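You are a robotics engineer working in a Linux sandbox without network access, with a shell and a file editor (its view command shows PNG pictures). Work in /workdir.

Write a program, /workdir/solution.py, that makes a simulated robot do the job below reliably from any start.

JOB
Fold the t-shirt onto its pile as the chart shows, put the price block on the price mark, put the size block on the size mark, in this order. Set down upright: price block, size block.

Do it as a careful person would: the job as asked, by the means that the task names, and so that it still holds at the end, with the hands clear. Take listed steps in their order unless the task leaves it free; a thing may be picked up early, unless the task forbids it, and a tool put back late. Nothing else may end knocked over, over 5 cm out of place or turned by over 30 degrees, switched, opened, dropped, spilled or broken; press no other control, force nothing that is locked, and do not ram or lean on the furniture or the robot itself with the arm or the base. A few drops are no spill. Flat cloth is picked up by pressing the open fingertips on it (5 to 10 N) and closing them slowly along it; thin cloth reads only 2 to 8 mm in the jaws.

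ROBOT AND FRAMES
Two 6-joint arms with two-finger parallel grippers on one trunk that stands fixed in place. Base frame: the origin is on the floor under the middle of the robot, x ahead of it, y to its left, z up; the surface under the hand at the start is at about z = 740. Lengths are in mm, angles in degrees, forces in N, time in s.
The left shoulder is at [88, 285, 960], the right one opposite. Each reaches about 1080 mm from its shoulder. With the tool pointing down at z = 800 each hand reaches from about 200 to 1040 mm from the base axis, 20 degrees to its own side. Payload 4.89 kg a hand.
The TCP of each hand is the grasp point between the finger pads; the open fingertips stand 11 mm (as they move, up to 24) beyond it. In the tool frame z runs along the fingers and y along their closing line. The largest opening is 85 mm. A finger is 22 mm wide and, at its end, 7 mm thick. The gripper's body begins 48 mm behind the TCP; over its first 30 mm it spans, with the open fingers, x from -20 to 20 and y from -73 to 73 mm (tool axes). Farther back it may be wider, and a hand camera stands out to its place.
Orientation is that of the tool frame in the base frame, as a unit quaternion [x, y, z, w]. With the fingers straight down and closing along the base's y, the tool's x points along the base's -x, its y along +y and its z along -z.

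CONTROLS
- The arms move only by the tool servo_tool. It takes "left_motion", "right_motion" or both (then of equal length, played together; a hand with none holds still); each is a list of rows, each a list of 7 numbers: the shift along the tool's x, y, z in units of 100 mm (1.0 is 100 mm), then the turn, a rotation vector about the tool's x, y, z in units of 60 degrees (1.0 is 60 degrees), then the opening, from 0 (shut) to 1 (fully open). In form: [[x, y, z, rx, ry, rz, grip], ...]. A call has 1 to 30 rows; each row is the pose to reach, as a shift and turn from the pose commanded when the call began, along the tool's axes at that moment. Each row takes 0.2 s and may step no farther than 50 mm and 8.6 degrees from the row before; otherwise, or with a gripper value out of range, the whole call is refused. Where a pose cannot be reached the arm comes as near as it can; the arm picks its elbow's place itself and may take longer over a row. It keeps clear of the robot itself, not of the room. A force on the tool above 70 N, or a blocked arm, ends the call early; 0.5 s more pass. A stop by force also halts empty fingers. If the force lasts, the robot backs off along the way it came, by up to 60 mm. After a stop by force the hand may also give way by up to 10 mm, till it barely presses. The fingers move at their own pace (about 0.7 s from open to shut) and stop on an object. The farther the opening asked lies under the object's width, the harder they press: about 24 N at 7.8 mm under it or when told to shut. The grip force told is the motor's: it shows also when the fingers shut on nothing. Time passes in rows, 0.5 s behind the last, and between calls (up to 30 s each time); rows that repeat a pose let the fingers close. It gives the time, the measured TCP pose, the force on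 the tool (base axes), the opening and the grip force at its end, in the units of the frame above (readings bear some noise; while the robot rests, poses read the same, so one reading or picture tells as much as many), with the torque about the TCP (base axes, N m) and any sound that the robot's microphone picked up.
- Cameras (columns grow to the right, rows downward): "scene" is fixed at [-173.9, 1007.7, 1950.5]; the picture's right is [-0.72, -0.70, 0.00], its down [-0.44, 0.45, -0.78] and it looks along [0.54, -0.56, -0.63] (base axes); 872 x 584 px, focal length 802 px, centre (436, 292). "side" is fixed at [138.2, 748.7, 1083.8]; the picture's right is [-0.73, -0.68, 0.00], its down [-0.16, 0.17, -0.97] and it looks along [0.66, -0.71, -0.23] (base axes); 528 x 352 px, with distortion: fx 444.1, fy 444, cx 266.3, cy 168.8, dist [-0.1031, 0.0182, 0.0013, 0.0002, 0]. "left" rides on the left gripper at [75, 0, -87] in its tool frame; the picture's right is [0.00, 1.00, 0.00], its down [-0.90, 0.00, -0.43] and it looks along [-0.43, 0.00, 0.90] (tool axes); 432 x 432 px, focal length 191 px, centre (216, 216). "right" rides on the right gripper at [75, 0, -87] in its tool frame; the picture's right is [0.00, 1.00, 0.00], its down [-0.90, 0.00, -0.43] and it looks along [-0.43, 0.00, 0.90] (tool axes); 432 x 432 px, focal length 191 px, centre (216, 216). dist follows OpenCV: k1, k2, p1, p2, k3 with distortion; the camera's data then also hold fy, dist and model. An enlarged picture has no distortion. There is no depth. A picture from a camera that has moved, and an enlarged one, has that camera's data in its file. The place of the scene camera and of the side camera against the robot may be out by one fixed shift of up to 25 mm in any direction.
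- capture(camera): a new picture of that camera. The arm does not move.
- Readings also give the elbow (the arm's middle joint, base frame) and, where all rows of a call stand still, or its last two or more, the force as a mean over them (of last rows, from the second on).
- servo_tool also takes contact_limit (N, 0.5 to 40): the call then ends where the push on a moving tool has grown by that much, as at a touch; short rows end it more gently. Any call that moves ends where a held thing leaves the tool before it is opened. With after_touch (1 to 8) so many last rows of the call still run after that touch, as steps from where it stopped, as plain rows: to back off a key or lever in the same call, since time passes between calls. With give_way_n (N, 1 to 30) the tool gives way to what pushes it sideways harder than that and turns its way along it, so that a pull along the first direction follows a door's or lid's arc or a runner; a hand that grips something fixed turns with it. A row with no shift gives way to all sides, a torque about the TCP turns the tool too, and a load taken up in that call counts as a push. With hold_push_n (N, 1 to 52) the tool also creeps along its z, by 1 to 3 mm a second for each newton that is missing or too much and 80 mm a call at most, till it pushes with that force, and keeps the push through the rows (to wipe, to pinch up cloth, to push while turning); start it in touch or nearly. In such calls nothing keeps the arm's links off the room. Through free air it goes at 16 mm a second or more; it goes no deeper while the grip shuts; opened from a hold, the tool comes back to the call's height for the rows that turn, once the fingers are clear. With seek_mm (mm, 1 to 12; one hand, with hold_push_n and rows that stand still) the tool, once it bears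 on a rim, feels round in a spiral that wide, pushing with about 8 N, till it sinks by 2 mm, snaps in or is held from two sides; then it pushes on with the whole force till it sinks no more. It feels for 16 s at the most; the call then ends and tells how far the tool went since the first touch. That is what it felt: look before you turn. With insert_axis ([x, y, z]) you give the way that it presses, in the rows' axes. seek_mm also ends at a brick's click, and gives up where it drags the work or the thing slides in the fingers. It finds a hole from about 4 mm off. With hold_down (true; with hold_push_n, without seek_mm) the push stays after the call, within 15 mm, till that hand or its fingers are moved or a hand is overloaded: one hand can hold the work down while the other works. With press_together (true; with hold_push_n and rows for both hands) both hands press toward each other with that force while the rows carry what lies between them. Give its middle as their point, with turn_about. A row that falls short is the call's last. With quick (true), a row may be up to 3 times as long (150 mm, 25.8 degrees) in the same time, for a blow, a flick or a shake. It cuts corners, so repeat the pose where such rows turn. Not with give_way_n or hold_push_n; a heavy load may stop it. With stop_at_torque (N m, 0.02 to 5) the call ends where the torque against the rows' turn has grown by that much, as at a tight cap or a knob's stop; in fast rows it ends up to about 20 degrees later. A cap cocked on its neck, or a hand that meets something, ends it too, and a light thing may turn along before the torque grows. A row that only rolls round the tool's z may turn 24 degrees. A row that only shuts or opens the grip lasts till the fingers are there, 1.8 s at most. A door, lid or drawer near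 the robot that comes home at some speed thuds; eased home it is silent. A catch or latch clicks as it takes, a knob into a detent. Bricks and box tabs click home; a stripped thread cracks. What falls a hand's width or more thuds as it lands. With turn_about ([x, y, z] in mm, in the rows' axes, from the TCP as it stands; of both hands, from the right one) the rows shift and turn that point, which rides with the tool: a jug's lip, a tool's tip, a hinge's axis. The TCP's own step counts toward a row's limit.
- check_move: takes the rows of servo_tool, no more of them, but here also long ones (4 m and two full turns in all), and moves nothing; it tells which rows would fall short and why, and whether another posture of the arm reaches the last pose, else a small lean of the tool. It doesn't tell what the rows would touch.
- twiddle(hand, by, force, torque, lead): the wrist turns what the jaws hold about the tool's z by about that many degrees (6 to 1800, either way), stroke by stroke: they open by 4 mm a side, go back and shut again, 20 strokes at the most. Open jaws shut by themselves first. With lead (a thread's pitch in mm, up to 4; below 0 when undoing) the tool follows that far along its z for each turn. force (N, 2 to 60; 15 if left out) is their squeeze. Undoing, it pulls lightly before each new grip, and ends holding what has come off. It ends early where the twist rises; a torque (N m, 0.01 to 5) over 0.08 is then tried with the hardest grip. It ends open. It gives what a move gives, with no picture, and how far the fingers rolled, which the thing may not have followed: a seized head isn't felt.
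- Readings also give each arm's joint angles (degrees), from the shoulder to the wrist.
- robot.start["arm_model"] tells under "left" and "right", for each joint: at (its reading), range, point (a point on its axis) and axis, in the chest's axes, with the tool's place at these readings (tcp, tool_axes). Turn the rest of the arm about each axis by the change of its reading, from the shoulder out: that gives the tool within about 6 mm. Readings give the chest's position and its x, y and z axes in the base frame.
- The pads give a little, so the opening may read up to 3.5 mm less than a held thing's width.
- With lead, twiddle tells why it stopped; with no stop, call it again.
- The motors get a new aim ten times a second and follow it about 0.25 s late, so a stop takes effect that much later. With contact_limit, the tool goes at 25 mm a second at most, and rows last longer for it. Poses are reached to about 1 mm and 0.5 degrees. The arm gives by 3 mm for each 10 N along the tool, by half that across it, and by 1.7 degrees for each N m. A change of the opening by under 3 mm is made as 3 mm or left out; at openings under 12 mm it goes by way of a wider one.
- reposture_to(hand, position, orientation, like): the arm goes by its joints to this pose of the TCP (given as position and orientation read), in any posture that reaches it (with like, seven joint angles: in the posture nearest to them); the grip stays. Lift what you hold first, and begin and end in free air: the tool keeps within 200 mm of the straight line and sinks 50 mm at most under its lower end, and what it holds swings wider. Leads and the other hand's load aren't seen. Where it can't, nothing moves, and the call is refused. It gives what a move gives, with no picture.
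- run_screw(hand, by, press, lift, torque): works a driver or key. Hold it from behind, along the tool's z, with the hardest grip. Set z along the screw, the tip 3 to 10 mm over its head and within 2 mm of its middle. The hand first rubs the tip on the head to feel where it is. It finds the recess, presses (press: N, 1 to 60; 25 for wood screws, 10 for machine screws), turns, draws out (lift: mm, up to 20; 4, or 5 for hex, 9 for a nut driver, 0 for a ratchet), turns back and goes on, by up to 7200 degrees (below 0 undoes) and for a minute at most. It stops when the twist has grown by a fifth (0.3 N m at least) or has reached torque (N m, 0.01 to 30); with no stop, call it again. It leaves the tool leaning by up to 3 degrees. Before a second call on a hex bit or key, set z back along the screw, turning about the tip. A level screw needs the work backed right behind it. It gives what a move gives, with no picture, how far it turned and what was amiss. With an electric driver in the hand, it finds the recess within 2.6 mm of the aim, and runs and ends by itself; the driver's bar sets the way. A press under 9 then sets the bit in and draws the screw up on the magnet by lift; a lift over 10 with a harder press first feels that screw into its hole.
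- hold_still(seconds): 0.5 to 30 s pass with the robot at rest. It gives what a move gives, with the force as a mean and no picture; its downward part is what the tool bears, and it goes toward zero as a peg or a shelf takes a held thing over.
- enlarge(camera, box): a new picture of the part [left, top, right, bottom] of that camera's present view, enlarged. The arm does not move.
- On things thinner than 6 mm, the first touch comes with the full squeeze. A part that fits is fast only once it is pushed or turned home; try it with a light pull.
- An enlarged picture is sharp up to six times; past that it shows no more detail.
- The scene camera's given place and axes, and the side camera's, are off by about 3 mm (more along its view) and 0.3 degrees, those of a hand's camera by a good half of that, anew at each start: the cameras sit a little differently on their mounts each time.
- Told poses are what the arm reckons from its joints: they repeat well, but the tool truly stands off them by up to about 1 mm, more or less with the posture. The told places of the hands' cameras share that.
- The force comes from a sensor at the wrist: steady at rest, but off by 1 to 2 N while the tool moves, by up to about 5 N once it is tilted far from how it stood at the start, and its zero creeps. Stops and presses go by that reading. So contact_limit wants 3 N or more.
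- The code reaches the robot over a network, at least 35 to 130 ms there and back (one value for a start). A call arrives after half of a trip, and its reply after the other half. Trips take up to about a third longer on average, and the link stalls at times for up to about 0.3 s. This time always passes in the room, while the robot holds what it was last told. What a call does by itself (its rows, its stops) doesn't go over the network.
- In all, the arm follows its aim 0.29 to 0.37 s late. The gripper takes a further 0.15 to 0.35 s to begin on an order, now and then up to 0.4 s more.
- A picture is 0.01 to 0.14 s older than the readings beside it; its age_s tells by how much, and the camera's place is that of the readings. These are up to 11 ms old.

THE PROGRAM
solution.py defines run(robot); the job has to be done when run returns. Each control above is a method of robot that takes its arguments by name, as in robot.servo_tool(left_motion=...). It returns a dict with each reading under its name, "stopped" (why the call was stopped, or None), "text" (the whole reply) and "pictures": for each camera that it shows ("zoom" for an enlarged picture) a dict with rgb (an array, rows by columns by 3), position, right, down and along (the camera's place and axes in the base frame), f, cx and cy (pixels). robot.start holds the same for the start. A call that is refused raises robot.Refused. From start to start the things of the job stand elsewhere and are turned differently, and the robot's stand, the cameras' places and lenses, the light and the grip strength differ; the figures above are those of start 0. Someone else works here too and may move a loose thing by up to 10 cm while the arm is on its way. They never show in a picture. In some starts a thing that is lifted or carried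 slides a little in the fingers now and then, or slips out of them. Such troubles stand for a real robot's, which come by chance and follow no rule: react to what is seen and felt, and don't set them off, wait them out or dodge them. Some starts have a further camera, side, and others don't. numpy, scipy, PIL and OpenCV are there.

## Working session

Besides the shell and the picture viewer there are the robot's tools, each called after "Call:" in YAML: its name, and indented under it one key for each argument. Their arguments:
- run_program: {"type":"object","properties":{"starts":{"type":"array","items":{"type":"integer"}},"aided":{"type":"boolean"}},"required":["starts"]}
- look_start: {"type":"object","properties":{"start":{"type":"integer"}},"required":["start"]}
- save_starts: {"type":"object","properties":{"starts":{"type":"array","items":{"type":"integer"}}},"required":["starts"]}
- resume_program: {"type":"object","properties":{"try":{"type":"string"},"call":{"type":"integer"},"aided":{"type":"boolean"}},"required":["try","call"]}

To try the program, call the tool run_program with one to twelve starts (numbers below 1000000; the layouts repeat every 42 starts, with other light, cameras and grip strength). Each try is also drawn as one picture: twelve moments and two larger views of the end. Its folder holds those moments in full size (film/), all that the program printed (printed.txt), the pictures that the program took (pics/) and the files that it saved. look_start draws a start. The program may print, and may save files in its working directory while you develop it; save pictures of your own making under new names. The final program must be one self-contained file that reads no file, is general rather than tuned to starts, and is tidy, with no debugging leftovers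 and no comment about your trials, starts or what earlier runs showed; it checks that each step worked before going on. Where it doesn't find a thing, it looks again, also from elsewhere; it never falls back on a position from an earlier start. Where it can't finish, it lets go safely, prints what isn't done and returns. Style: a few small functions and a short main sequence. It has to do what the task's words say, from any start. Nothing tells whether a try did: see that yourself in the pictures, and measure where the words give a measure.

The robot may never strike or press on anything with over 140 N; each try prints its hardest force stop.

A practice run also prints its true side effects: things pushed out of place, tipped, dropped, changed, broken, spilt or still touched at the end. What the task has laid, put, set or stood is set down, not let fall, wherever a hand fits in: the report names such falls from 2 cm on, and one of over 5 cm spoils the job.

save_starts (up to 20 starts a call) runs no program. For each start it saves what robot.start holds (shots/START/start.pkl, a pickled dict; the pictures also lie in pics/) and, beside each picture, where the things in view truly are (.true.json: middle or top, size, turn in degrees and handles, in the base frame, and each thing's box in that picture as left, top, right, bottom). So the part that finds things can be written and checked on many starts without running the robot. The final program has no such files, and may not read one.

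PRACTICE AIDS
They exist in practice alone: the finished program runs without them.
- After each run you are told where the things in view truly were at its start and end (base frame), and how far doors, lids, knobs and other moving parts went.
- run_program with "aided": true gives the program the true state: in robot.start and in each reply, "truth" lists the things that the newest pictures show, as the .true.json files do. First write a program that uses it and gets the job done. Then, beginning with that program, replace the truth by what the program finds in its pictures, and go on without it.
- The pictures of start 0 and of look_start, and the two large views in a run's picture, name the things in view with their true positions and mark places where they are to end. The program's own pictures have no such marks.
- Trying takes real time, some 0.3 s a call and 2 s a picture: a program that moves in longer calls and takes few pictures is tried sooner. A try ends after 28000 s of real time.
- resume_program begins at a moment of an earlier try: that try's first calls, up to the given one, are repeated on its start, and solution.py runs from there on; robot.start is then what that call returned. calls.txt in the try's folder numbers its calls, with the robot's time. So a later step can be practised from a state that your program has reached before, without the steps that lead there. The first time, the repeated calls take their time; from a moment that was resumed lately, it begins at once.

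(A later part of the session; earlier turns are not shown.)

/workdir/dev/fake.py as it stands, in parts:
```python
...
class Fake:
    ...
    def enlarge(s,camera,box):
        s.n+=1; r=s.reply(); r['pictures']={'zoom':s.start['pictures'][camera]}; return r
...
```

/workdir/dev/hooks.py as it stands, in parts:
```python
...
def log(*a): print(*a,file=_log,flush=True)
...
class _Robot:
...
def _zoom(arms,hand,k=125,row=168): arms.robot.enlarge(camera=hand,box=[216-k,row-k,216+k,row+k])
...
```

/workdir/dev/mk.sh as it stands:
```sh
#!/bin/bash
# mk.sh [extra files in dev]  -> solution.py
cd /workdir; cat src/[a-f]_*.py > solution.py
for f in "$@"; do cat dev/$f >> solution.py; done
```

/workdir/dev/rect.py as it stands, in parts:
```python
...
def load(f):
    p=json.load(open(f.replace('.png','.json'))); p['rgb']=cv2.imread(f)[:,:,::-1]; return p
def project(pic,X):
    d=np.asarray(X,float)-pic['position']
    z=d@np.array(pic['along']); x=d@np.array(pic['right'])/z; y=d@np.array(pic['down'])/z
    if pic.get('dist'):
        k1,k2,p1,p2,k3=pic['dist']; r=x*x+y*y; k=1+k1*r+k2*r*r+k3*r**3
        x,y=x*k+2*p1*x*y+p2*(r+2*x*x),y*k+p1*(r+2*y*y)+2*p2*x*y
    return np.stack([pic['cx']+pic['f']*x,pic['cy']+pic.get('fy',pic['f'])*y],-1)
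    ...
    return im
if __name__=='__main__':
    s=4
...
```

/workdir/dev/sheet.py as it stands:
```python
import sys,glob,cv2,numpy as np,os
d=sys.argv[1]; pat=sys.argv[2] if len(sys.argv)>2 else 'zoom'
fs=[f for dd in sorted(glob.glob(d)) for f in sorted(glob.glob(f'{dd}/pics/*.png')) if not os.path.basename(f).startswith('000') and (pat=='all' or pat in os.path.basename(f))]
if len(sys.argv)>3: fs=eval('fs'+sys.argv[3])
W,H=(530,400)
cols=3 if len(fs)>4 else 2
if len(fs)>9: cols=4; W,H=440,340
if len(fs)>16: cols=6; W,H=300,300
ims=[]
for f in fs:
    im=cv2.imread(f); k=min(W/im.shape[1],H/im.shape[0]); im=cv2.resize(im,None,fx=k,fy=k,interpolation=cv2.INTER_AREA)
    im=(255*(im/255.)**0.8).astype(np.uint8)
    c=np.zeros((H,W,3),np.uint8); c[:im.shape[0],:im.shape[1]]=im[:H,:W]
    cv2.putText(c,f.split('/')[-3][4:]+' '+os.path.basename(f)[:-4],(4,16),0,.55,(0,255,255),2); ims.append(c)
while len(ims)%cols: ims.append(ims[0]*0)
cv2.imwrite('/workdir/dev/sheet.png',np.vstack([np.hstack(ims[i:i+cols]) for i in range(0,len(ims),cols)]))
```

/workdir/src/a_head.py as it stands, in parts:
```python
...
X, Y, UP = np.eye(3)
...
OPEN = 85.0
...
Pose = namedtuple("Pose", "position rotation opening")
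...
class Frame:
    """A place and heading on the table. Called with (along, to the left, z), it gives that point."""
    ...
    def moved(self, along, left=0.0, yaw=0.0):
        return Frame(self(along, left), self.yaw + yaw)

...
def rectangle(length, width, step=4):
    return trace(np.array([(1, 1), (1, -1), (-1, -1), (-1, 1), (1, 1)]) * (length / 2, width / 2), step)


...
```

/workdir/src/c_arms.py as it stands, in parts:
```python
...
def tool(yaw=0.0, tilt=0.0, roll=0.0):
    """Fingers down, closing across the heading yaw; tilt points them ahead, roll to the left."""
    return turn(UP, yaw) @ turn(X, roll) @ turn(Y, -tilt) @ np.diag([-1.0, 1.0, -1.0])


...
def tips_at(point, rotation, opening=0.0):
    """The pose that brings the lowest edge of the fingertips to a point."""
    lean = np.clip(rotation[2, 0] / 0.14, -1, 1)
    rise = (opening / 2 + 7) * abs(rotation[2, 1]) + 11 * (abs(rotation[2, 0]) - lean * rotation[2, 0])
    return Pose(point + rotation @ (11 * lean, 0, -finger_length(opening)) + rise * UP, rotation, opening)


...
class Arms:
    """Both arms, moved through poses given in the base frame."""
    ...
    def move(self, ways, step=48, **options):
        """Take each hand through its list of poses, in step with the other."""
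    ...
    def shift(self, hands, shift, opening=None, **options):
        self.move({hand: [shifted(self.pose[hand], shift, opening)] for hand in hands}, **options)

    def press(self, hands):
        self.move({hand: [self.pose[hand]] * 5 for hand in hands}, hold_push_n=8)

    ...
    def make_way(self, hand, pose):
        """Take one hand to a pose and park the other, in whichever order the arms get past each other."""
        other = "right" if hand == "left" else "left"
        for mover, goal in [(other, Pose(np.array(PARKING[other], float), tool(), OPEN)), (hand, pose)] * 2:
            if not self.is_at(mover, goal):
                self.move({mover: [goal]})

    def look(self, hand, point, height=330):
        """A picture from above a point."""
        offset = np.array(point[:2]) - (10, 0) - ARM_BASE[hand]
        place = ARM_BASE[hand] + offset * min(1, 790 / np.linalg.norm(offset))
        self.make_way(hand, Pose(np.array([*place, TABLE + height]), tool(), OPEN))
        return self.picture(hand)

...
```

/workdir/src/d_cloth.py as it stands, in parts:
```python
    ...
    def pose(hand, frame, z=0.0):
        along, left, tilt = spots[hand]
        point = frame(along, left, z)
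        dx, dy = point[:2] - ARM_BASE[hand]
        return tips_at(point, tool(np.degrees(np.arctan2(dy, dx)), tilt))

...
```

```bash
cd /workdir; for s in 3 19; do grep -v "^\[" runs/017_start$s/log.txt | cut -c1-150 | uniq | head -60; done; python dev/sheet.py 'runs/017*' zoom
```

```text
   truth 748.0 [[608, -434, 742], [600, -101, 742], [944, -7, 743], [956, -512, 743]] [1038.0, -257.0, 742.0]
  > find_mark F(649,189,0.0)
  > find_mark F(650,94,0.0)
  > find_pile F(827,128,4.0)
  > table_edge 588
   truth 748.0 [[608, -434, 742], [600, -101, 742], [944, -7, 743], [956, -512, 743]] [1038.0, -257.0, 742.0]
  > find_shirt (F(606,-265,1.3) ..)
  > crease_line [164.6 255.9]
   truth 747.0 [[592, -568, 742], [589, -238, 742], [935, -148, 742], [938, -652, 742]] [1024.0, -400.0, 742.0]
  > find_shirt (F(592,-399,0.4) ..)
  > crease_line [161.9 254.6]
   truth 761.0 [[591, -562, 742], [594, -351, 761], [927, -412, 753], [940, -640, 742]] [1020.0, -384.0, 742.0]
  > find_shirt (F(589,-393,1.6) ..)
  > crease_line [ 99.6 104.3]
   truth 768.0 [[607, -176, 742], [815, -149, 759], [832, -457, 753], [626, -537, 742]] [883.0, -541.0, 742.0]
  > find_shirt (F(764,-128,-72.7) ..)
  > crease_line [105.7 104.7]
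   truth 770.0 [[733, -146, 756], [806, -149, 761], [825, -461, 752], [914, -438, 762]] [878.0, -545.0, 742.0]
  > find_band (F(768,-135,-72.6) 432.5 181.5)
   truth 769.0 [[656, -72, 756], [729, -95, 760], [651, -401, 752], [742, -407, 762]] [672.0, -495.0, 742.0]
  > find_band (F(697,-71,-90.4) 433.8 182.3)
   truth 933.0 [[653, -137, 921], [731, -150, 923], [659, -234, 752], [752, -237, 762]] [682.0, -329.0, 742.0]
  > collar_end 270.5
   truth 784.0 [[650, -334, 754], [730, -325, 747], [659, -235, 750], [753, -240, 756]] [682.0, -328.0, 742.0]
  > find_pile F(829,127,4.1)
   truth 784.0 [[650, -334, 754], [730, -325, 747], [659, -235, 750], [753, -240, 756]] [682.0, -328.0, 742.0]
  > find_band (F(707,-119,-93.5) 220.5 181.1)
   truth 852.0 [[907, 176, 814], [898, 92, 816], [843, 176, 838], [850, 94, 818]] [927.0, 129.0, 831.0]
  > find_band (F(722,122,3.6) 217.2 169.0)
  pile fold end F(718,119,4.1)
   truth 852.0 [[907, 176, 814], [898, 92, 816], [843, 176, 838], [850, 94, 818]] [927.0, 129.0, 831.0]
  > find_block F(796,312,150.3)
   truth 852.0 [[907, 176, 814], [898, 92, 816], [843, 176, 838], [850, 94, 818]] [927.0, 129.0, 831.0]
  > find_block F(795,311,150.3)
  > find_block None
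  > plan_grasp ((180 10) F(649,189,-270.0))
   truth 852.0 [[907, 176, 814], [898, 92, 816], [843, 176, 838], [850, 94, 818]] [927.0, 129.0, 831.0]
  > find_block F(651,190,90.0)
   truth 852.0 [[907, 176, 814], [898, 92, 816], [843, 176, 838], [850, 94, 818]] [927.0, 129.0, 831.0]
  > find_block F(652,190,90.0)
   truth 852.0 [[907, 176, 814], [898, 92, 816], [843, 176, 838], [850, 94, 818]] [927.0, 129.0, 831.0]
  > find_block F(658,364,27.3)
   truth 852.0 [[907, 176, 814], [898, 92, 816], [843, 176, 838], [850, 94, 818]] [927.0, 129.0, 831.0]
  > find_block F(658,362,26.6)
  > find_block F(652,190,90.0)
  > plan_grasp ((0 10) F(650,94,90.0))
   truth 852.0 [[907, 176, 814], [898, 92, 816], [843, 176, 838], [850, 94, 818]] [927.0, 129.0, 831.0]
  > find_block F(652,93,90.0)
   truth 852.0 [[907, 176, 814], [898, 92, 816], [843, 176, 838], [850, 94, 818]] [927.0, 129.0, 831.0]
  > find_block F(652,93,90.0)
wall 438
   truth 750.0 [[660, -442, 742], [678, -110, 742], [1028, -43, 743], [1001, -547, 743]] [1102.0, -300.0, 742.0]
  > find_mark F(698,192,0.0)
  > find_mark F(698,97,0.0)
  > find_pile F(805,111,0.8)
  > table_edge 635
   truth 750.0 [[660, -442, 742], [678, -110, 742], [1028, -43, 743], [1001, -547, 743]] [1102.0, -300.0, 742.0]
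  > find_shirt (F(670,-275,-3.3) ..)
  > crease_line [164.1 255.1]
   truth 749.0 [[621, -563, 722], [620, -243, 721], [953, -147, 743], [955, -651, 742]] [1042.0, -399.0, 742.0]
  > find_shirt (F(609,-397,-0.1) ..)
  > crease_line [158.1 253.5]
   truth 759.0 [[621, -560, 722], [607, -340, 747], [940, -418, 754], [956, -645, 742]] [1041.0, -392.0, 742.0]
  > find_shirt (F(608,-393,0.2) ..)
  > crease_line [101.  98.]
   truth 760.0 [[664, -174, 742], [868, -135, 760], [878, -454, 753], [674, -536, 743]] [930.0, -545.0, 742.0]
  > find_shirt (F(819,-132,-74.0) ..)
  > crease_line [105.6  98.4]
   truth 766.0 [[797, -143, 757], [867, -133, 760], [876, -457, 753], [959, -443, 761]] [930.0, -547.0, 742.0]
  > find_band (F(829,-136,-75.2) 434.6 184.6)
   truth 766.0 [[710, -72, 758], [791, -77, 760], [706, -396, 753], [789, -407, 761]] [729.0, -496.0, 742.0]
  > find_band (F(746,-73,-91.0) 435.2 185.6)
   truth 932.0 [[701, -133, 929], [797, -141, 932], [699, -224, 753], [783, -232, 761]] [725.0, -325.0, 742.0]
  > collar_end 265.3
   truth 778.0 [[701, -332, 750], [794, -329, 744], [699, -224, 752], [784, -234, 757]] [726.0, -324.0, 742.0]
  > find_pile F(805,112,1.1)
   truth 778.0 [[701, -332, 750], [794, -329, 744], [699, -224, 752], [784, -234, 757]] [726.0, -324.0, 742.0]
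  > find_band (F(738,-120,-89.6) 212.8 191.2)
   truth 842.0 [[909, 161, 810], [909, 40, 812], [827, 147, 825], [830, 71, 807]] [915.0, 116.0, 820.0]
  > find_band (F(698,112,-1.2) 223.9 186.8)
  pile fold end F(693,109,1.1)
   truth 842.0 [[909, 161, 810], [909, 40, 812], [827, 147, 825], [830, 71, 807]] [915.0, 116.0, 820.0]
  > find_block F(778,311,153.4)
   truth 842.0 [[909, 161, 810], [909, 40, 812], [827, 147, 825], [830, 71, 807]] [915.0, 116.0, 820.0]
  > find_block F(777,311,154.7)
  > find_block F(945,308,119.4)
  > plan_grasp ((90 10) F(676,192,-90.0))
   truth 842.0 [[909, 161, 810], [909, 40, 812], [827, 147, 825], [830, 71, 807]] [915.0, 116.0, 820.0]
  > find_block F(685,192,90.0)
   truth 842.0 [[909, 161, 810], [909, 40, 812], [827, 147, 825], [830, 71, 807]] [915.0, 116.0, 820.0]
  > find_block None
   truth 842.0 [[909, 161, 810], [909, 40, 812], [827, 147, 825], [830, 71, 807]] [915.0, 116.0, 820.0]
  > find_block None
   truth 842.0 [[909, 161, 810], [909, 40, 812], [827, 147, 825], [830, 71, 807]] [915.0, 116.0, 820.0]
  > find_block F(679,194,90.0)
   truth 842.0 [[909, 161, 810], [909, 40, 812], [827, 147, 825], [830, 71, 807]] [915.0, 116.0, 820.0]
  > find_block F(946,309,121.0)
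   truth 842.0 [[909, 161, 810], [909, 40, 812], [827, 147, 825], [830, 71, 807]] [915.0, 116.0, 820.0]
  > find_block F(945,308,119.1)
  > find_block F(679,194,90.0)
  > plan_grasp ((270 10) F(678,97,-270.0))
   truth 842.0 [[909, 161, 810], [909, 40, 812], [828, 147, 825], [831, 71, 807]] [915.0, 116.0, 820.0]
  > find_block None
   truth 842.0 [[909, 161, 810], [909, 40, 812], [828, 147, 825], [831, 71, 807]] [915.0, 116.0, 820.0]
  > find_block None
   truth 842.0 [[909, 161, 810], [909, 40, 812], [828, 147, 825], [831, 71, 807]] [915.0, 116.0, 820.0]
  > find_block None
   truth 842.0 [[909, 161, 810], [909, 40, 812], [828, 147, 825], [831, 71, 807]] [915.0, 116.0, 820.0]
  > find_block None
   truth 842.0 [[909, 161, 810], [909, 40, 812], [828, 147, 825], [831, 71, 807]] [915.0, 116.0, 820.0]
  > find_block None
```

View /workdir/dev/sheet.png

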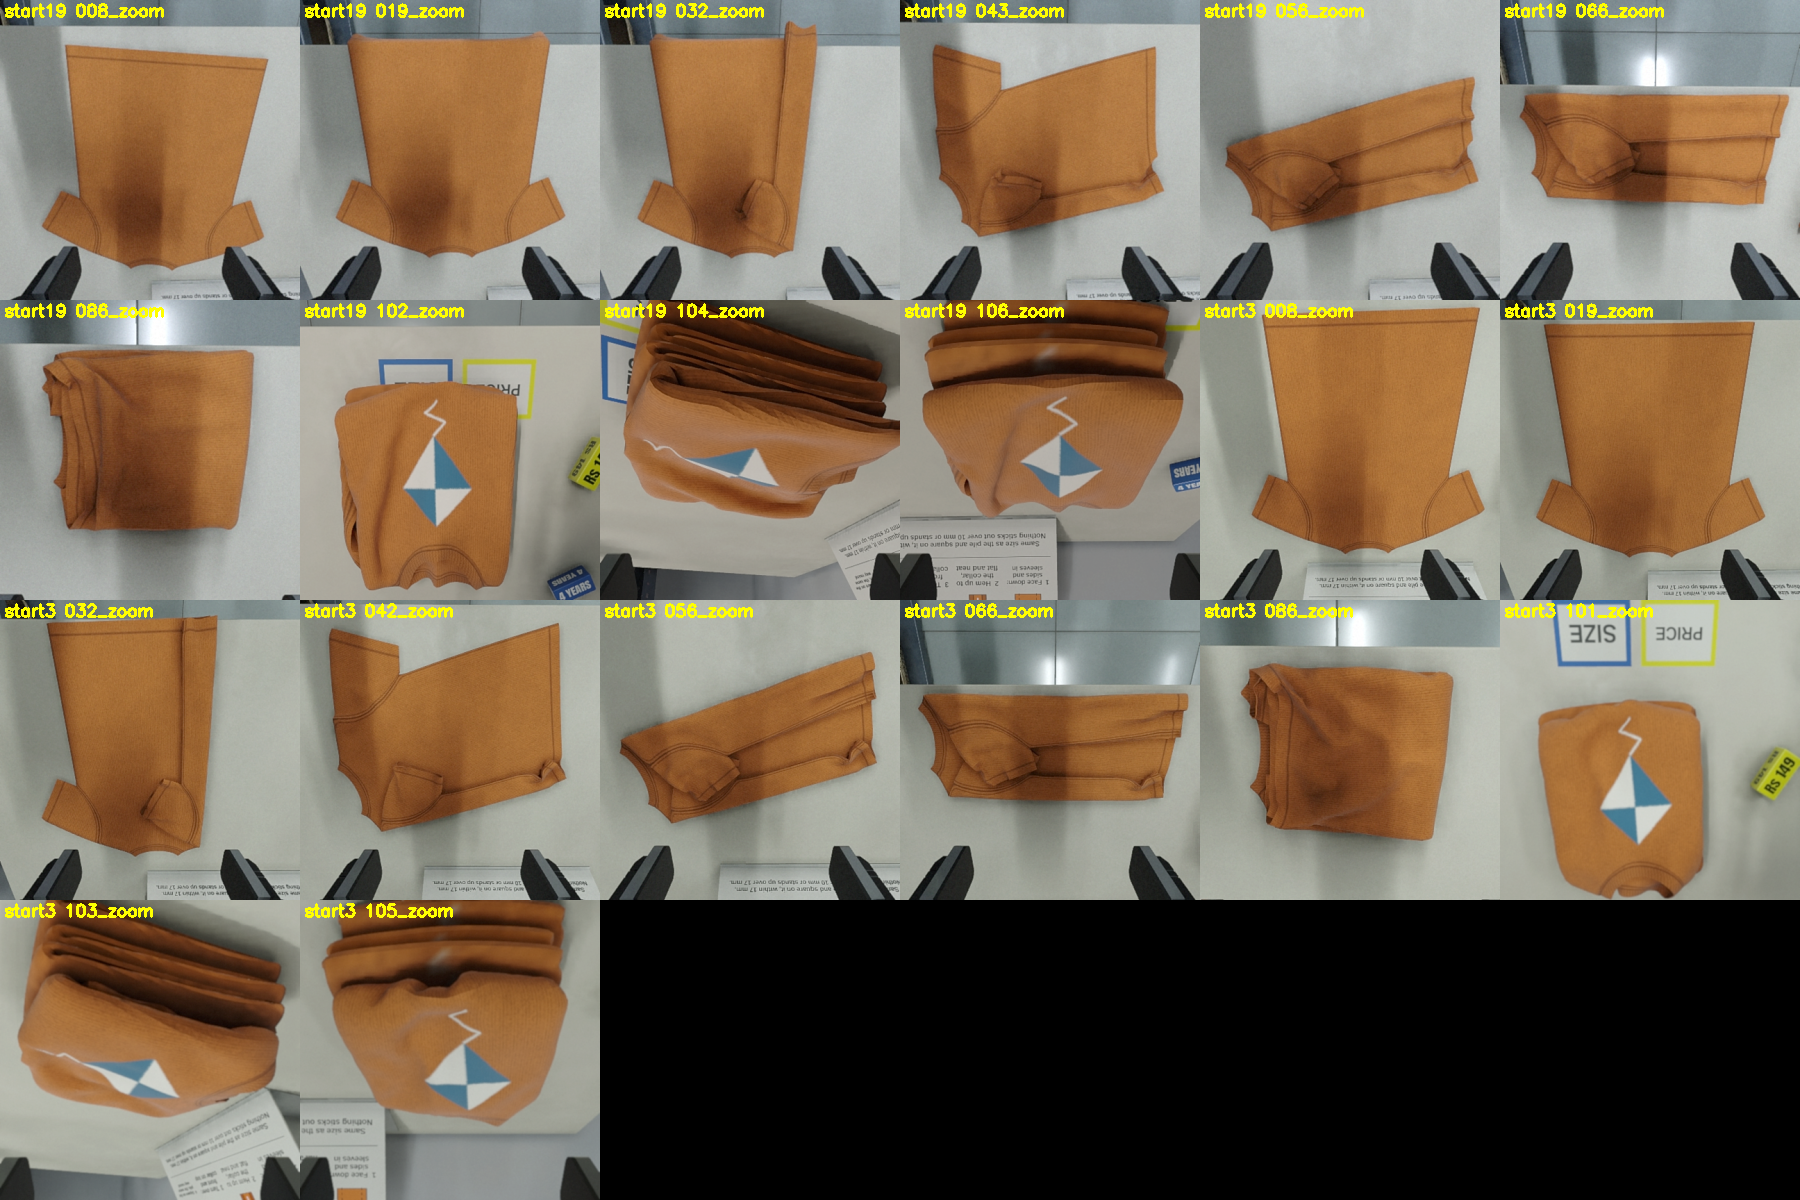

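```bash
cd /workdir; python - <<'E'
import cv2,numpy as np
fs=['017_start3/pics/066','017_start3/pics/086','017_start3/pics/101','017_start19/pics/066','017_start19/pics/086','017_start19/pics/102']
ims=[cv2.resize((255*(cv2.imread(f'runs/{f}_zoom.png')/255.)**.75).astype(np.uint8),(600,600),interpolation=cv2.INTER_CUBIC) for f in fs]
cv2.imwrite('dev/t.png',np.vstack([np.hstack(ims[:3]),np.hstack(ims[3:])]))
E
grep "^\[" runs/017_start3/log.txt | sed -n '66,99p' | cut -c1-200
```

```text
[66] capture right
[67] enlarge right
[68] make_way<turn_onto_pile t=121 | r [ 600 -521  999] e[-0.3 -0.6 -0.7] F[-0.2  0.3 -0.2] w85.1 
[69] approach<pinch t=124 | l [ 707 -126  767] e[ 0.7 -0.5  1.6] F[-0.9  0.   3.5] w48.1 
[70] press<pinch t=125 | l [ 708 -127  765] e[ 0.4 -1.  -1.2] F[-2.4 -0.1  7.5] w48.5 
[71] pinch<turn_onto_pile t=128 | l [ 706 -150  769] e[-0.1  0.8  3.6] F[ 1.2 -0.4  6.9] w4.4 
[72] pinch<turn_onto_pile t=129 | l [ 706 -150  773] e[ 0.1  0.2 -4.6] F[-0.2  0.3  0.3] w4.4 
[73] turn_onto_pile<g t=132 | l [ 700 -143 1076] e[-1.5 -0.8  0. ] F[ 0.2 -0.7 -0.1] w4.4 
[74] turn_onto_pile<g t=136 | l [ 935  134 1047] e[ 0.1 -0.7 -0.7] F[-1.2  0.8 -0.4] w4.4 
[75] turn_onto_pile<g t=140 | l [713 118 826] e[ 0.2 -1.3 -0.1] F[-0.4  1.2  0.3] w4.4 
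[76] turn_onto_pile<g t=142 | l [631 113 922] e[-0.  -0.5 -0.4] F[-2.1  1.2  0.1] w24.4 
[77] make_way<look t=145 | l [ 805  157 1100] e[-0.  -0.7 -0.4] F[-1.3 -0.1 -0.1] w84.7 
[78] capture left
[79] enlarge left
[80] g<fold_shirt t=148 | l [765 274 957] e[ 1.  -0.9 -0. ] F[-0.8 -0.6  0.5] w84.7 
[81] enlarge left
[82] g<fold_shirt t=150 | l [669 127 957] e[ 0.4 -0.5 -0.1] F[-1.6  1.6  0.1] w84.7 
[83] enlarge left
[84] make_way<look t=152 | l [ 780  289 1039] e[ 0.9 -0.2 -1.4] F[-0.1 -0.4  0.9] w84.7 
[85] capture left
[86] make_way<look t=154 | l [836 311 940] e[-0.2 -0.4  0.5] F[-0.4  0.2  0.4] w84.7 
[87] capture left
[88] approach<set_block t=156 | l [792 314 778] e[-0.   0.3  0.2] F[-0.3  0.6  0.9] w50.7 
[89] set_block<run t=158 | l [792 314 777] e[-0.1  0.4 -0.3] F[-0.4  0.6  0.5] w28.1 
[90] set_block<run t=162 | l [649 194 786] e[-0.2  0.6  0.3] F[-0.6  0.  -0.2] w28.1 
[91] set_block<run t=164 | l [649 194 778] e[0.1 0.6 6.1] F[ 0.  -0.9  0.4] w28.1 stopped in row 7 (left hand): the force on the tool changed by as much as was asked; the commanded pose now lies on th
[92] set_block<run t=166 | l [649 194 778] e[0. 0. 0.] F[ 0.  -0.8 -0.1] w38.9 
[93] set_block<run t=167 | l [648 194 897] e[-1.1  0.1 -0.3] F[-1.   0.4 -0.6] w38.9 
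[94] make_way<look t=170 | l [ 639  188 1040] e[-0.4 -0.7 -0.2] F[-0.8 -0.3  0.3] w85.1 
[95] capture left
[96] make_way<look t=172 | l [691 190 940] e[-0.5 -0.1 -0.3] F[-0.3 -0.1  0.3] w85.1 
[97] capture left
[98] make_way<look t=173 | l [ 779  289 1039] e[ 0.  -0.2 -1. ] F[-0.7 -0.8 -0.1] w85.1 
[99] capture left
```

View /workdir/dev/t.png

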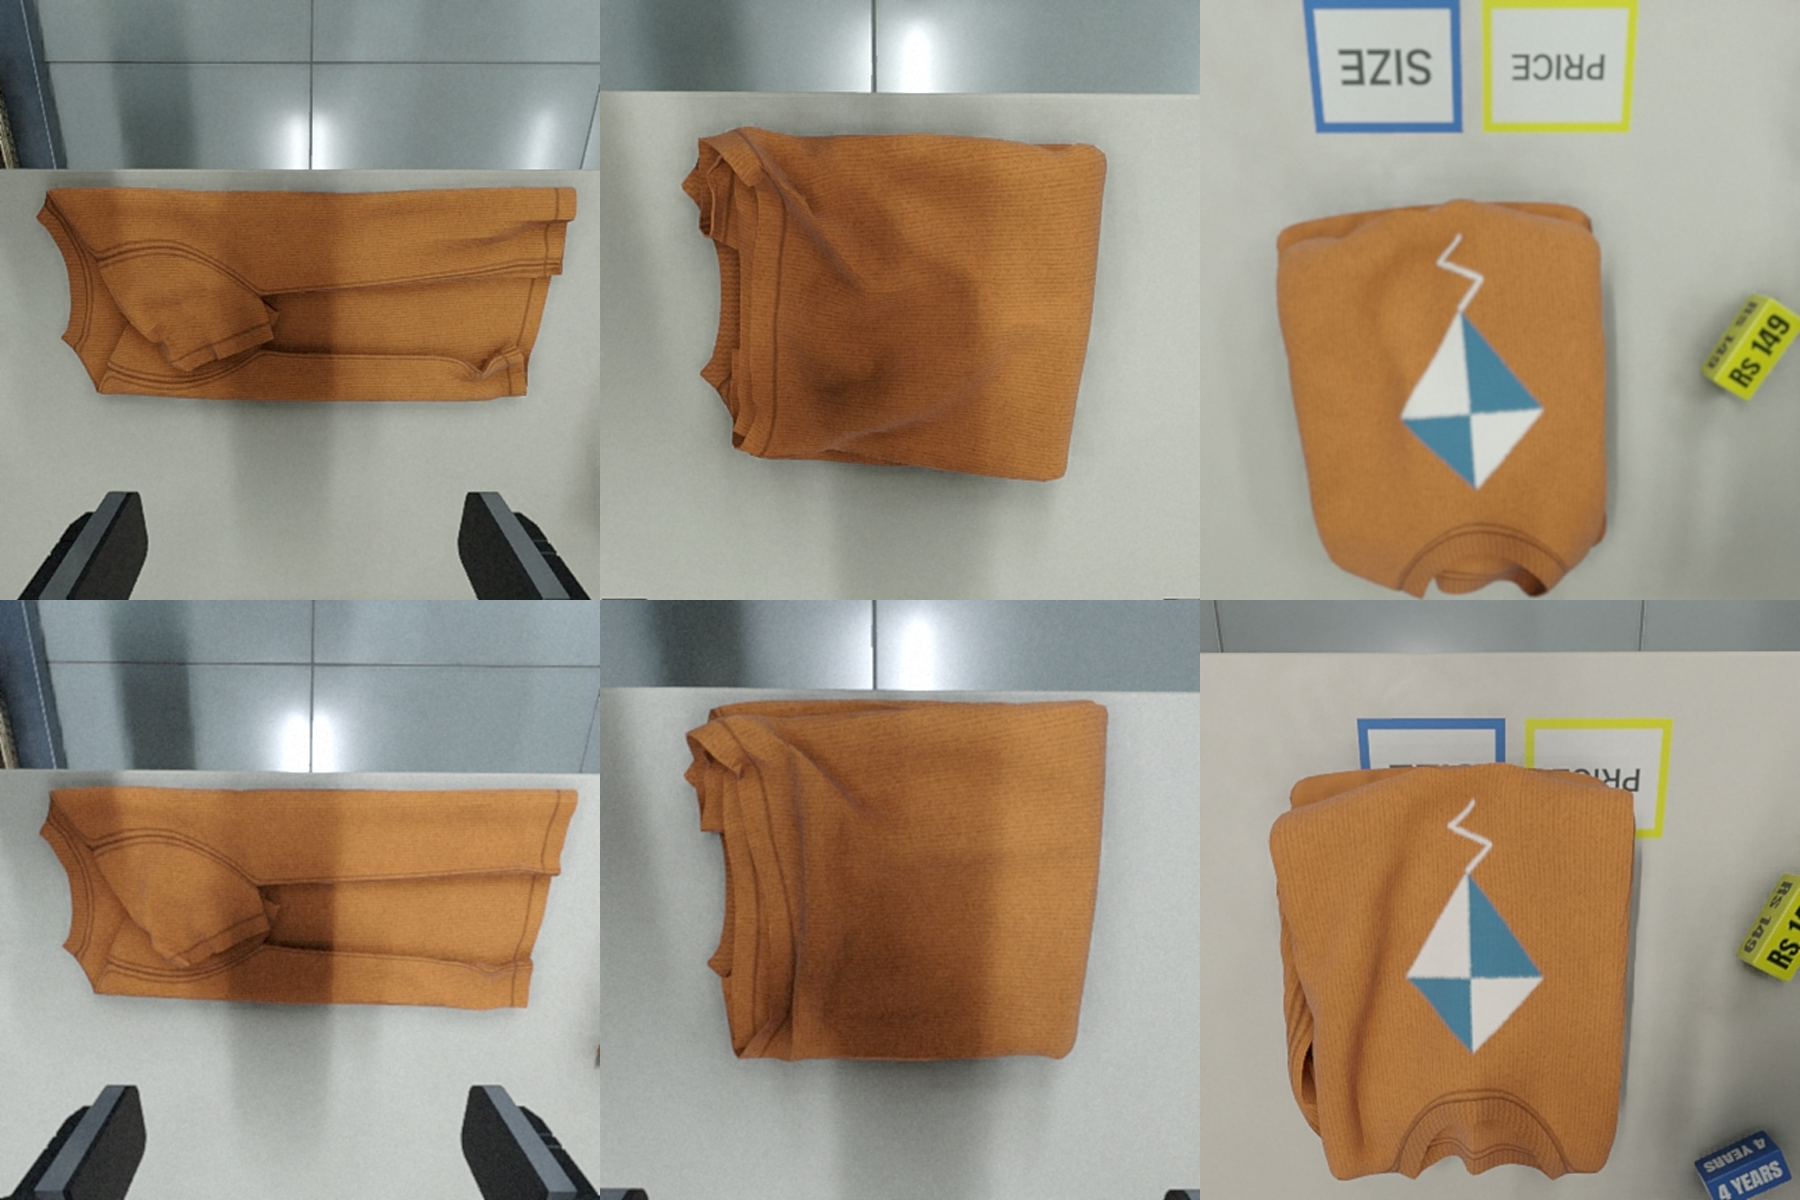

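```bash
cd /workdir; sed -n '50,104p' runs/017_start3/calls.txt | cut -c1-90 | paste - - ; grep -h "truth" runs/01[0-3]*/log.txt | cut -c1-140 | head -40
```

```text
50 91.9 s capture	51 92.0 s enlarge
52 94.6 s servo_tool	53 96.3 s servo_tool
54 98.2 s servo_tool	55 99.2 s servo_tool
56 101.5 s servo_tool	57 103.4 s servo_tool
58 103.5 s capture	59 106.2 s servo_tool
60 108.3 s servo_tool	61 110.6 s servo_tool
62 113.9 s servo_tool	63 113.9 s capture
64 116.0 s servo_tool	65 118.1 s servo_tool
66 118.2 s capture	67 118.3 s enlarge
68 120.7 s servo_tool	69 123.5 s servo_tool
70 125.2 s servo_tool	71 127.8 s servo_tool
72 128.8 s servo_tool	73 131.7 s servo_tool
74 135.8 s servo_tool	75 139.5 s servo_tool
76 141.9 s servo_tool	77 145.2 s servo_tool
78 145.3 s capture	79 145.3 s enlarge
80 148.1 s servo_tool	81 148.2 s enlarge
82 150.5 s servo_tool	83 150.6 s enlarge
84 152.5 s servo_tool	85 152.6 s capture
86 153.9 s servo_tool	87 154.0 s capture
88 156.4 s servo_tool	89 158.4 s servo_tool
90 162.5 s servo_tool	91 164.5 s servo_tool
92 165.9 s servo_tool	93 167.2 s servo_tool
94 170.1 s servo_tool	95 170.2 s capture
96 171.6 s servo_tool	97 171.7 s capture
98 173.2 s servo_tool	99 173.3 s capture
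100 174.9 s servo_tool	101 174.9 s capture
102 177.5 s servo_tool	103 179.0 s servo_tool
104 183.0 s servo_tool	
truth 747.0 [[582.0, -508.0, 742.0], [624.0, -183.0, 742.0], [978.0, -141.0, 742.0], [915.0, -637.0, 742.0]] [1033.0, -401.0, 742.0]
truth 775.0 [[586.0, -501.0, 742.0], [697.0, -195.0, 744.0], [942.0, -433.0, 764.0], [916.0, -632.0, 742.0]] [1035.0, -393.0, 742.0]
truth 774.0 [[669.0, -194.0, 742.0], [959.0, -165.0, 742.0], [824.0, -477.0, 762.0], [633.0, -515.0, 742.0]] [891.0, -553.0, 742.0]
truth 774.0 [[660.0, -178.0, 742.0], [959.0, -165.0, 742.0], [823.0, -478.0, 762.0], [633.0, -519.0, 741.0]] [890.0, -554.0, 742.0]
truth 747.0 [[576.0, -451.0, 741.0], [673.0, -134.0, 742.0], [1027.0, -154.0, 742.0], [883.0, -632.0, 741.0]] [1037.0, -419.0, 742.0]
truth 748.0 [[576.0, -451.0, 741.0], [673.0, -134.0, 742.0], [1027.0, -154.0, 742.0], [883.0, -632.0, 741.0]] [1037.0, -419.0, 742.0]
truth 773.0 [[727.0, -140.0, 753.0], [971.0, -102.0, 742.0], [1107.0, -431.0, 752.0], [621.0, -477.0, 742.0]] [871.0, -552.0, 742.0]
truth 774.0 [[730.0, -137.0, 752.0], [971.0, -102.0, 742.0], [1107.0, -431.0, 752.0], [621.0, -477.0, 742.0]] [871.0, -552.0, 742.0]
truth 748.0 [[590.0, -538.0, 742.0], [602.0, -212.0, 742.0], [951.0, -137.0, 742.0], [933.0, -637.0, 742.0]] [1029.0, -392.0, 742.0]
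truth 748.0 [[590.0, -538.0, 742.0], [602.0, -212.0, 742.0], [951.0, -137.0, 742.0], [933.0, -637.0, 742.0]] [1029.0, -392.0, 742.0]
truth 779.0 [[663.0, -275.0, 742.0], [853.0, -87.0, 742.0], [1091.0, -358.0, 743.0], [637.0, -535.0, 742.0]] [895.0, -538.0, 742.0]
truth 780.0 [[651.0, -279.0, 742.0], [854.0, -87.0, 742.0], [1091.0, -358.0, 743.0], [905.0, -449.0, 758.0]] [895.0, -538.0, 742.0]
truth 748.0 [[584.0, -520.0, 742.0], [615.0, -193.0, 742.0], [967.0, -139.0, 742.0], [920.0, -638.0, 742.0]] [1031.0, -398.0, 742.0]
truth 773.0 [[586.0, -514.0, 742.0], [664.0, -227.0, 760.0], [932.0, -432.0, 770.0], [921.0, -637.0, 742.0]] [1032.0, -394.0, 742.0]
truth 774.0 [[664.0, -158.0, 742.0], [917.0, -146.0, 759.0], [826.0, -468.0, 770.0], [630.0, -516.0, 742.0]] [894.0, -551.0, 742.0]
truth 773.0 [[651.0, -164.0, 742.0], [918.0, -147.0, 759.0], [824.0, -464.0, 769.0], [629.0, -520.0, 741.0]] [887.0, -552.0, 742.0]
truth 747.0 [[593.0, -561.0, 742.0], [591.0, -235.0, 742.0], [937.0, -145.0, 742.0], [938.0, -649.0, 742.0]] [1025.0, -397.0, 742.0]
truth 765.0 [[595.0, -555.0, 742.0], [596.0, -358.0, 753.0], [925.0, -461.0, 753.0], [941.0, -639.0, 742.0]] [1026.0, -386.0, 742.0]
truth 768.0 [[622.0, -170.0, 742.0], [805.0, -137.0, 758.0], [785.0, -459.0, 753.0], [623.0, -529.0, 742.0]] [884.0, -544.0, 742.0]
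truth 766.0 [[745.0, -144.0, 759.0], [798.0, -134.0, 757.0], [792.0, -453.0, 758.0], [928.0, -436.0, 764.0]] [880.0, -545.0, 742.0]
truth 747.0 [[592.0, -566.0, 742.0], [590.0, -236.0, 742.0], [935.0, -146.0, 742.0], [939.0, -650.0, 742.0]] [1024.0, -398.0, 742.0]
truth 766.0 [[592.0, -554.0, 742.0], [593.0, -371.0, 761.0], [924.0, -451.0, 754.0], [936.0, -641.0, 742.0]] [1024.0, -388.0, 742.0]
truth 765.0 [[611.0, -176.0, 742.0], [797.0, -134.0, 760.0], [790.0, -463.0, 753.0], [624.0, -537.0, 742.0]] [877.0, -549.0, 742.0]
truth 771.0 [[736.0, -147.0, 754.0], [786.0, -133.0, 758.0], [796.0, -461.0, 754.0], [931.0, -441.0, 764.0]] [878.0, -548.0, 742.0]
truth 771.0 [[736.0, -147.0, 754.0], [786.0, -133.0, 758.0], [796.0, -461.0, 754.0], [931.0, -441.0, 764.0]] [878.0, -548.0, 742.0]
truth 771.0 [[665.0, -71.0, 752.0], [712.0, -75.0, 758.0], [627.0, -395.0, 754.0], [761.0, -412.0, 764.0]] [680.0, -496.0, 742.0]
truth 781.0 [[666.0, -358.0, 756.0], [707.0, -345.0, 754.0], [622.0, -276.0, 752.0], [757.0, -293.0, 753.0]] [681.0, -376.0, 742.0]
```

```bash
cd /workdir/dev; cat >> hooks.py <<'E'
import pickle as _pk
def _scan(arms,hand,fr,name,half=(135,115),z0=0):
    "three close pictures for a stereo height map"
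    pics=[]; C=fr(0,0,z0+15); H=300 if half[0]<150 else 330
    for dx,dy in((0,-75),(-70,0),(0,75)):
        R=tool(0,0); cam=C+[dx-60,dy,H+60]; arms.make_way(hand,Pose(cam-R@[75,0,-87.],R,OPEN))
        d=np.array([fr(a*half[0],s*half[1],z0+15) for a in(-1,1) for s in(-1,1)])-cam
        zz=d@(R@[-.43,0,.9]); px=np.column_stack([216+191*(d@R[:,1])/zz,216+191*(d@(R@[-.9,0,-.43]))/zz]).clip(0,432)
        pics.append(arms.robot.enlarge(camera=hand,box=[int(v) for v in(*px.min(0),*px.max(0))])['pictures']['zoom'])
    _pk.dump(dict(pics=pics,origin=fr.origin,yaw=fr.yaw,half=half,z0=z0),open(f'scan_{_N[0]:03d}_{name}.pkl','wb'))
E
cat > scan.py <<'E'
import sys,glob,pickle,cv2,numpy as np,os
from rect import project
from scipy import ndimage
def sweep(f):
    d=pickle.load(open(f,'rb')); a=np.radians(d['yaw']); u=np.array([np.cos(a),np.sin(a),0]); v=np.array([-u[1],u[0],0]); ha,hs=d['half']; k=1.25
    A,S=np.meshgrid(np.arange(ha,-ha,-1/k),np.arange(hs,-hs,-1/k),indexing='ij'); X0=d['origin']+A[...,None]*u+S[...,None]*v
    zs=np.arange(-4,64,1.5); G=[]
    for p in d['pics']:
        g=np.log(p['rgb'].astype(np.float32)[...,:2].sum(2)+10); g=cv2.GaussianBlur(g,(0,0),.7)-cv2.GaussianBlur(g,(0,0),3.5); G.append(g/np.sqrt(cv2.GaussianBlur(g*g,(0,0),5)+1e-5))
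    C=[];maps=[]
    for z in zs:
        M=[(project(p,X0+[0,0,d['z0']+z])-.5).astype(np.float32) for p in d['pics']]; maps.append(M[1])
        W=[cv2.remap(g,m[...,0],m[...,1],cv2.INTER_LINEAR) for g,m in zip(G,M)]
        C.append(-cv2.GaussianBlur(W[0]*W[1]+W[1]*W[2]+W[0]*W[2],(0,0),3))
    C=np.array(C); T=np.zeros_like(C)
    for ax in(1,2):
        for rev in(1,-1):
            V=np.moveaxis(C,ax,0)[::rev]; O=np.moveaxis(T,ax,0)[::rev]; L=V[0].copy()
            for i in range(len(V)):
                m=L.min(0); L=V[i]+np.minimum(np.minimum(L,ndimage.minimum_filter1d(L,3,axis=0)+.8),m+10)-m; O[i]+=L
    I=ndimage.median_filter(T.argmin(0),7); Z=zs[I]; m=np.take_along_axis(np.array(maps),I[None,...,None],0)[0]
    im=cv2.remap(np.ascontiguousarray(d['pics'][1]['rgb']),m[...,0],m[...,1],cv2.INTER_LINEAR); r,g,b=np.moveaxis(im.astype(float),2,0)
    o=ndimage.binary_opening(ndimage.binary_fill_holes(ndimage.binary_closing((r-b)>.27*(r+b),iterations=4)),iterations=3)
    if d['z0']: o&=Z>1
    col=cv2.applyColorMap(np.clip(Z/50*255,0,255).astype(np.uint8),cv2.COLORMAP_TURBO); col[~o]=40
    e=ndimage.binary_erosion(o,iterations=5); q=np.percentile(Z[e],[5,25,50,75,95,99.5]).round() if e.any() else 0
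    im=(255*(im[...,::-1]/255.)**.75).astype(np.uint8)
    col=(col*.85+.15*im).astype(np.uint8)
    if ha<150:
        for x in(im,col): cv2.rectangle(x,(int((hs-91)*k),int((ha-112)*k)),(int((hs+91)*k),int((ha+112)*k)),(255,255,255),1)
    out=np.hstack([im,col]); name=f.split('/')[-2][:3]+'/'+f.split('start')[-1][:-4].replace('/scan','')
    cv2.putText(out,name,(3,12),0,.45,(0,255,255),1); cv2.putText(out,str(q),(im.shape[1]+3,12),0,.45,(255,255,255),1); print(name,'z pct 5,25,50,75,95,99.5:',q)
    return out
if __name__=='__main__':
    fs=[f for a in sys.argv[1:] for f in sorted(glob.glob(a))]; ims=[sweep(f) for f in fs]
    rows=[]; 
    for h in sorted({i.shape[0] for i in ims},reverse=True):
        g=[i for i in ims if i.shape[0]==h]
        for j in range(0,len(g),3): r=np.hstack(g[j:j+3]); rows.append(r)
    W=max(r.shape[1] for r in rows); cv2.imwrite('/workdir/dev/t.png',np.vstack([np.pad(r,((0,0),(0,W-r.shape[1]),(0,0))) for r in rows]))
E
cat > x1.py <<'E'
def run(robot):
    arms=Arms(_Robot(robot)); band=Frame((697,-71),-90.4)
    _scan(arms,'right',band.moved(220),'strip',(240,115))
    # press along both creases
    for a in (25,90,170,300,380):
        P={'left':band(a,-78) if a<250 else None,'right':band(a,78)}
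        W={h:[tips_at(p+z*UP,tool(0,35 if h=='left' else 5)) for z in (40,6)] for h,p in P.items() if p is not None}
        if a==300: arms.make_way('right',arms.pose['right'])
        arms.move(W); arms.press(W); arms.shift(W,45*UP)
    for a in (300,380):
        W={'right':[tips_at(band(a,-78,z),tool(0,5)) for z in (40,6)]}
        arms.move(W); arms.press(W); arms.shift(W,45*UP)
    _scan(arms,'right',band.moved(220),'pressed',(240,115)); arms.look('right',band(220))
E
./mk.sh hooks.py x1.py
```

```text
(no output)
```

Call:
resume_program:
  try: "017_start3"
  call: 51
  aided: true

```text
start 3: the program ran to its end; ended at 137 s after 36 calls; force stops 0; side effects: none; picture: runs/018_start3/film.png
truly, at the start (base frame, mm): orange t-shirt middle [835.0, -262.0, 742.0], its own corners (two of the hem, then the upper outer ends) [[608.0, -434.0, 742.0], [600.0, -101.0, 742.0], [944.0, -7.0, 743.0], [956.0, -512.0, 743.0]], the middle of its top edge [1038.0, -257.0, 742.0], 100% lying open; price block middle [794.0, 312.0, 757.0], turned 150.0 degrees; price mark top [647.0, 190.0, 740.0], turned -90.0 degrees; size block middle [657.0, 362.0, 757.0], turned 30.0 degrees; size mark top [647.0, 95.0, 740.0], turned -90.0 degrees; folded orange t-shirt middle [827.0, 129.0, 792.0], turned -86.0 degrees; folded orange t-shirt middle [840.0, 131.0, 771.0], turned -85.0 degrees; folded orange t-shirt middle [834.0, 134.0, 750.0], turned -88.0 degrees
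truly, at the end (base frame, mm): orange t-shirt middle [693.0, -298.0, 746.0], its own corners (two of the hem, then the upper outer ends) [[664.0, -73.0, 756.0], [736.0, -93.0, 760.0], [651.0, -402.0, 752.0], [744.0, -406.0, 762.0]], the middle of its top edge [674.0, -495.0, 742.0], 55% lying open; price block middle [794.0, 312.0, 757.0], turned 150.0 degrees; price mark top [647.0, 190.0, 740.0], turned -90.0 degrees; size block middle [657.0, 362.0, 757.0], turned 30.0 degrees; size mark top [647.0, 95.0, 740.0], turned -90.0 degrees; folded orange t-shirt middle [827.0, 129.0, 792.0], turned -86.0 degrees; folded orange t-shirt middle [840.0, 131.0, 771.0], turned -85.0 degrees; folded orange t-shirt middle [834.0, 134.0, 750.0], turned -88.0 degrees
```

```bash
cd /workdir; grep "truth\|wall" runs/018_start3/log.txt; time python dev/scan.py 'runs/018*/scan*'
```

```text
   truth 768.0 [[664, -73, 756], [736, -93, 760], [651, -402, 752], [744, -406, 762]] [674.0, -495.0, 742.0]
018/3_006_strip z pct 5,25,50,75,95,99.5: [ 0.  6. 11. 14. 24. 64.]
018/3_034_pressed z pct 5,25,50,75,95,99.5: [ 0.  6. 11. 14. 24. 64.]
real	0m2.512s
user	0m2.142s
sys	0m0.652s
```

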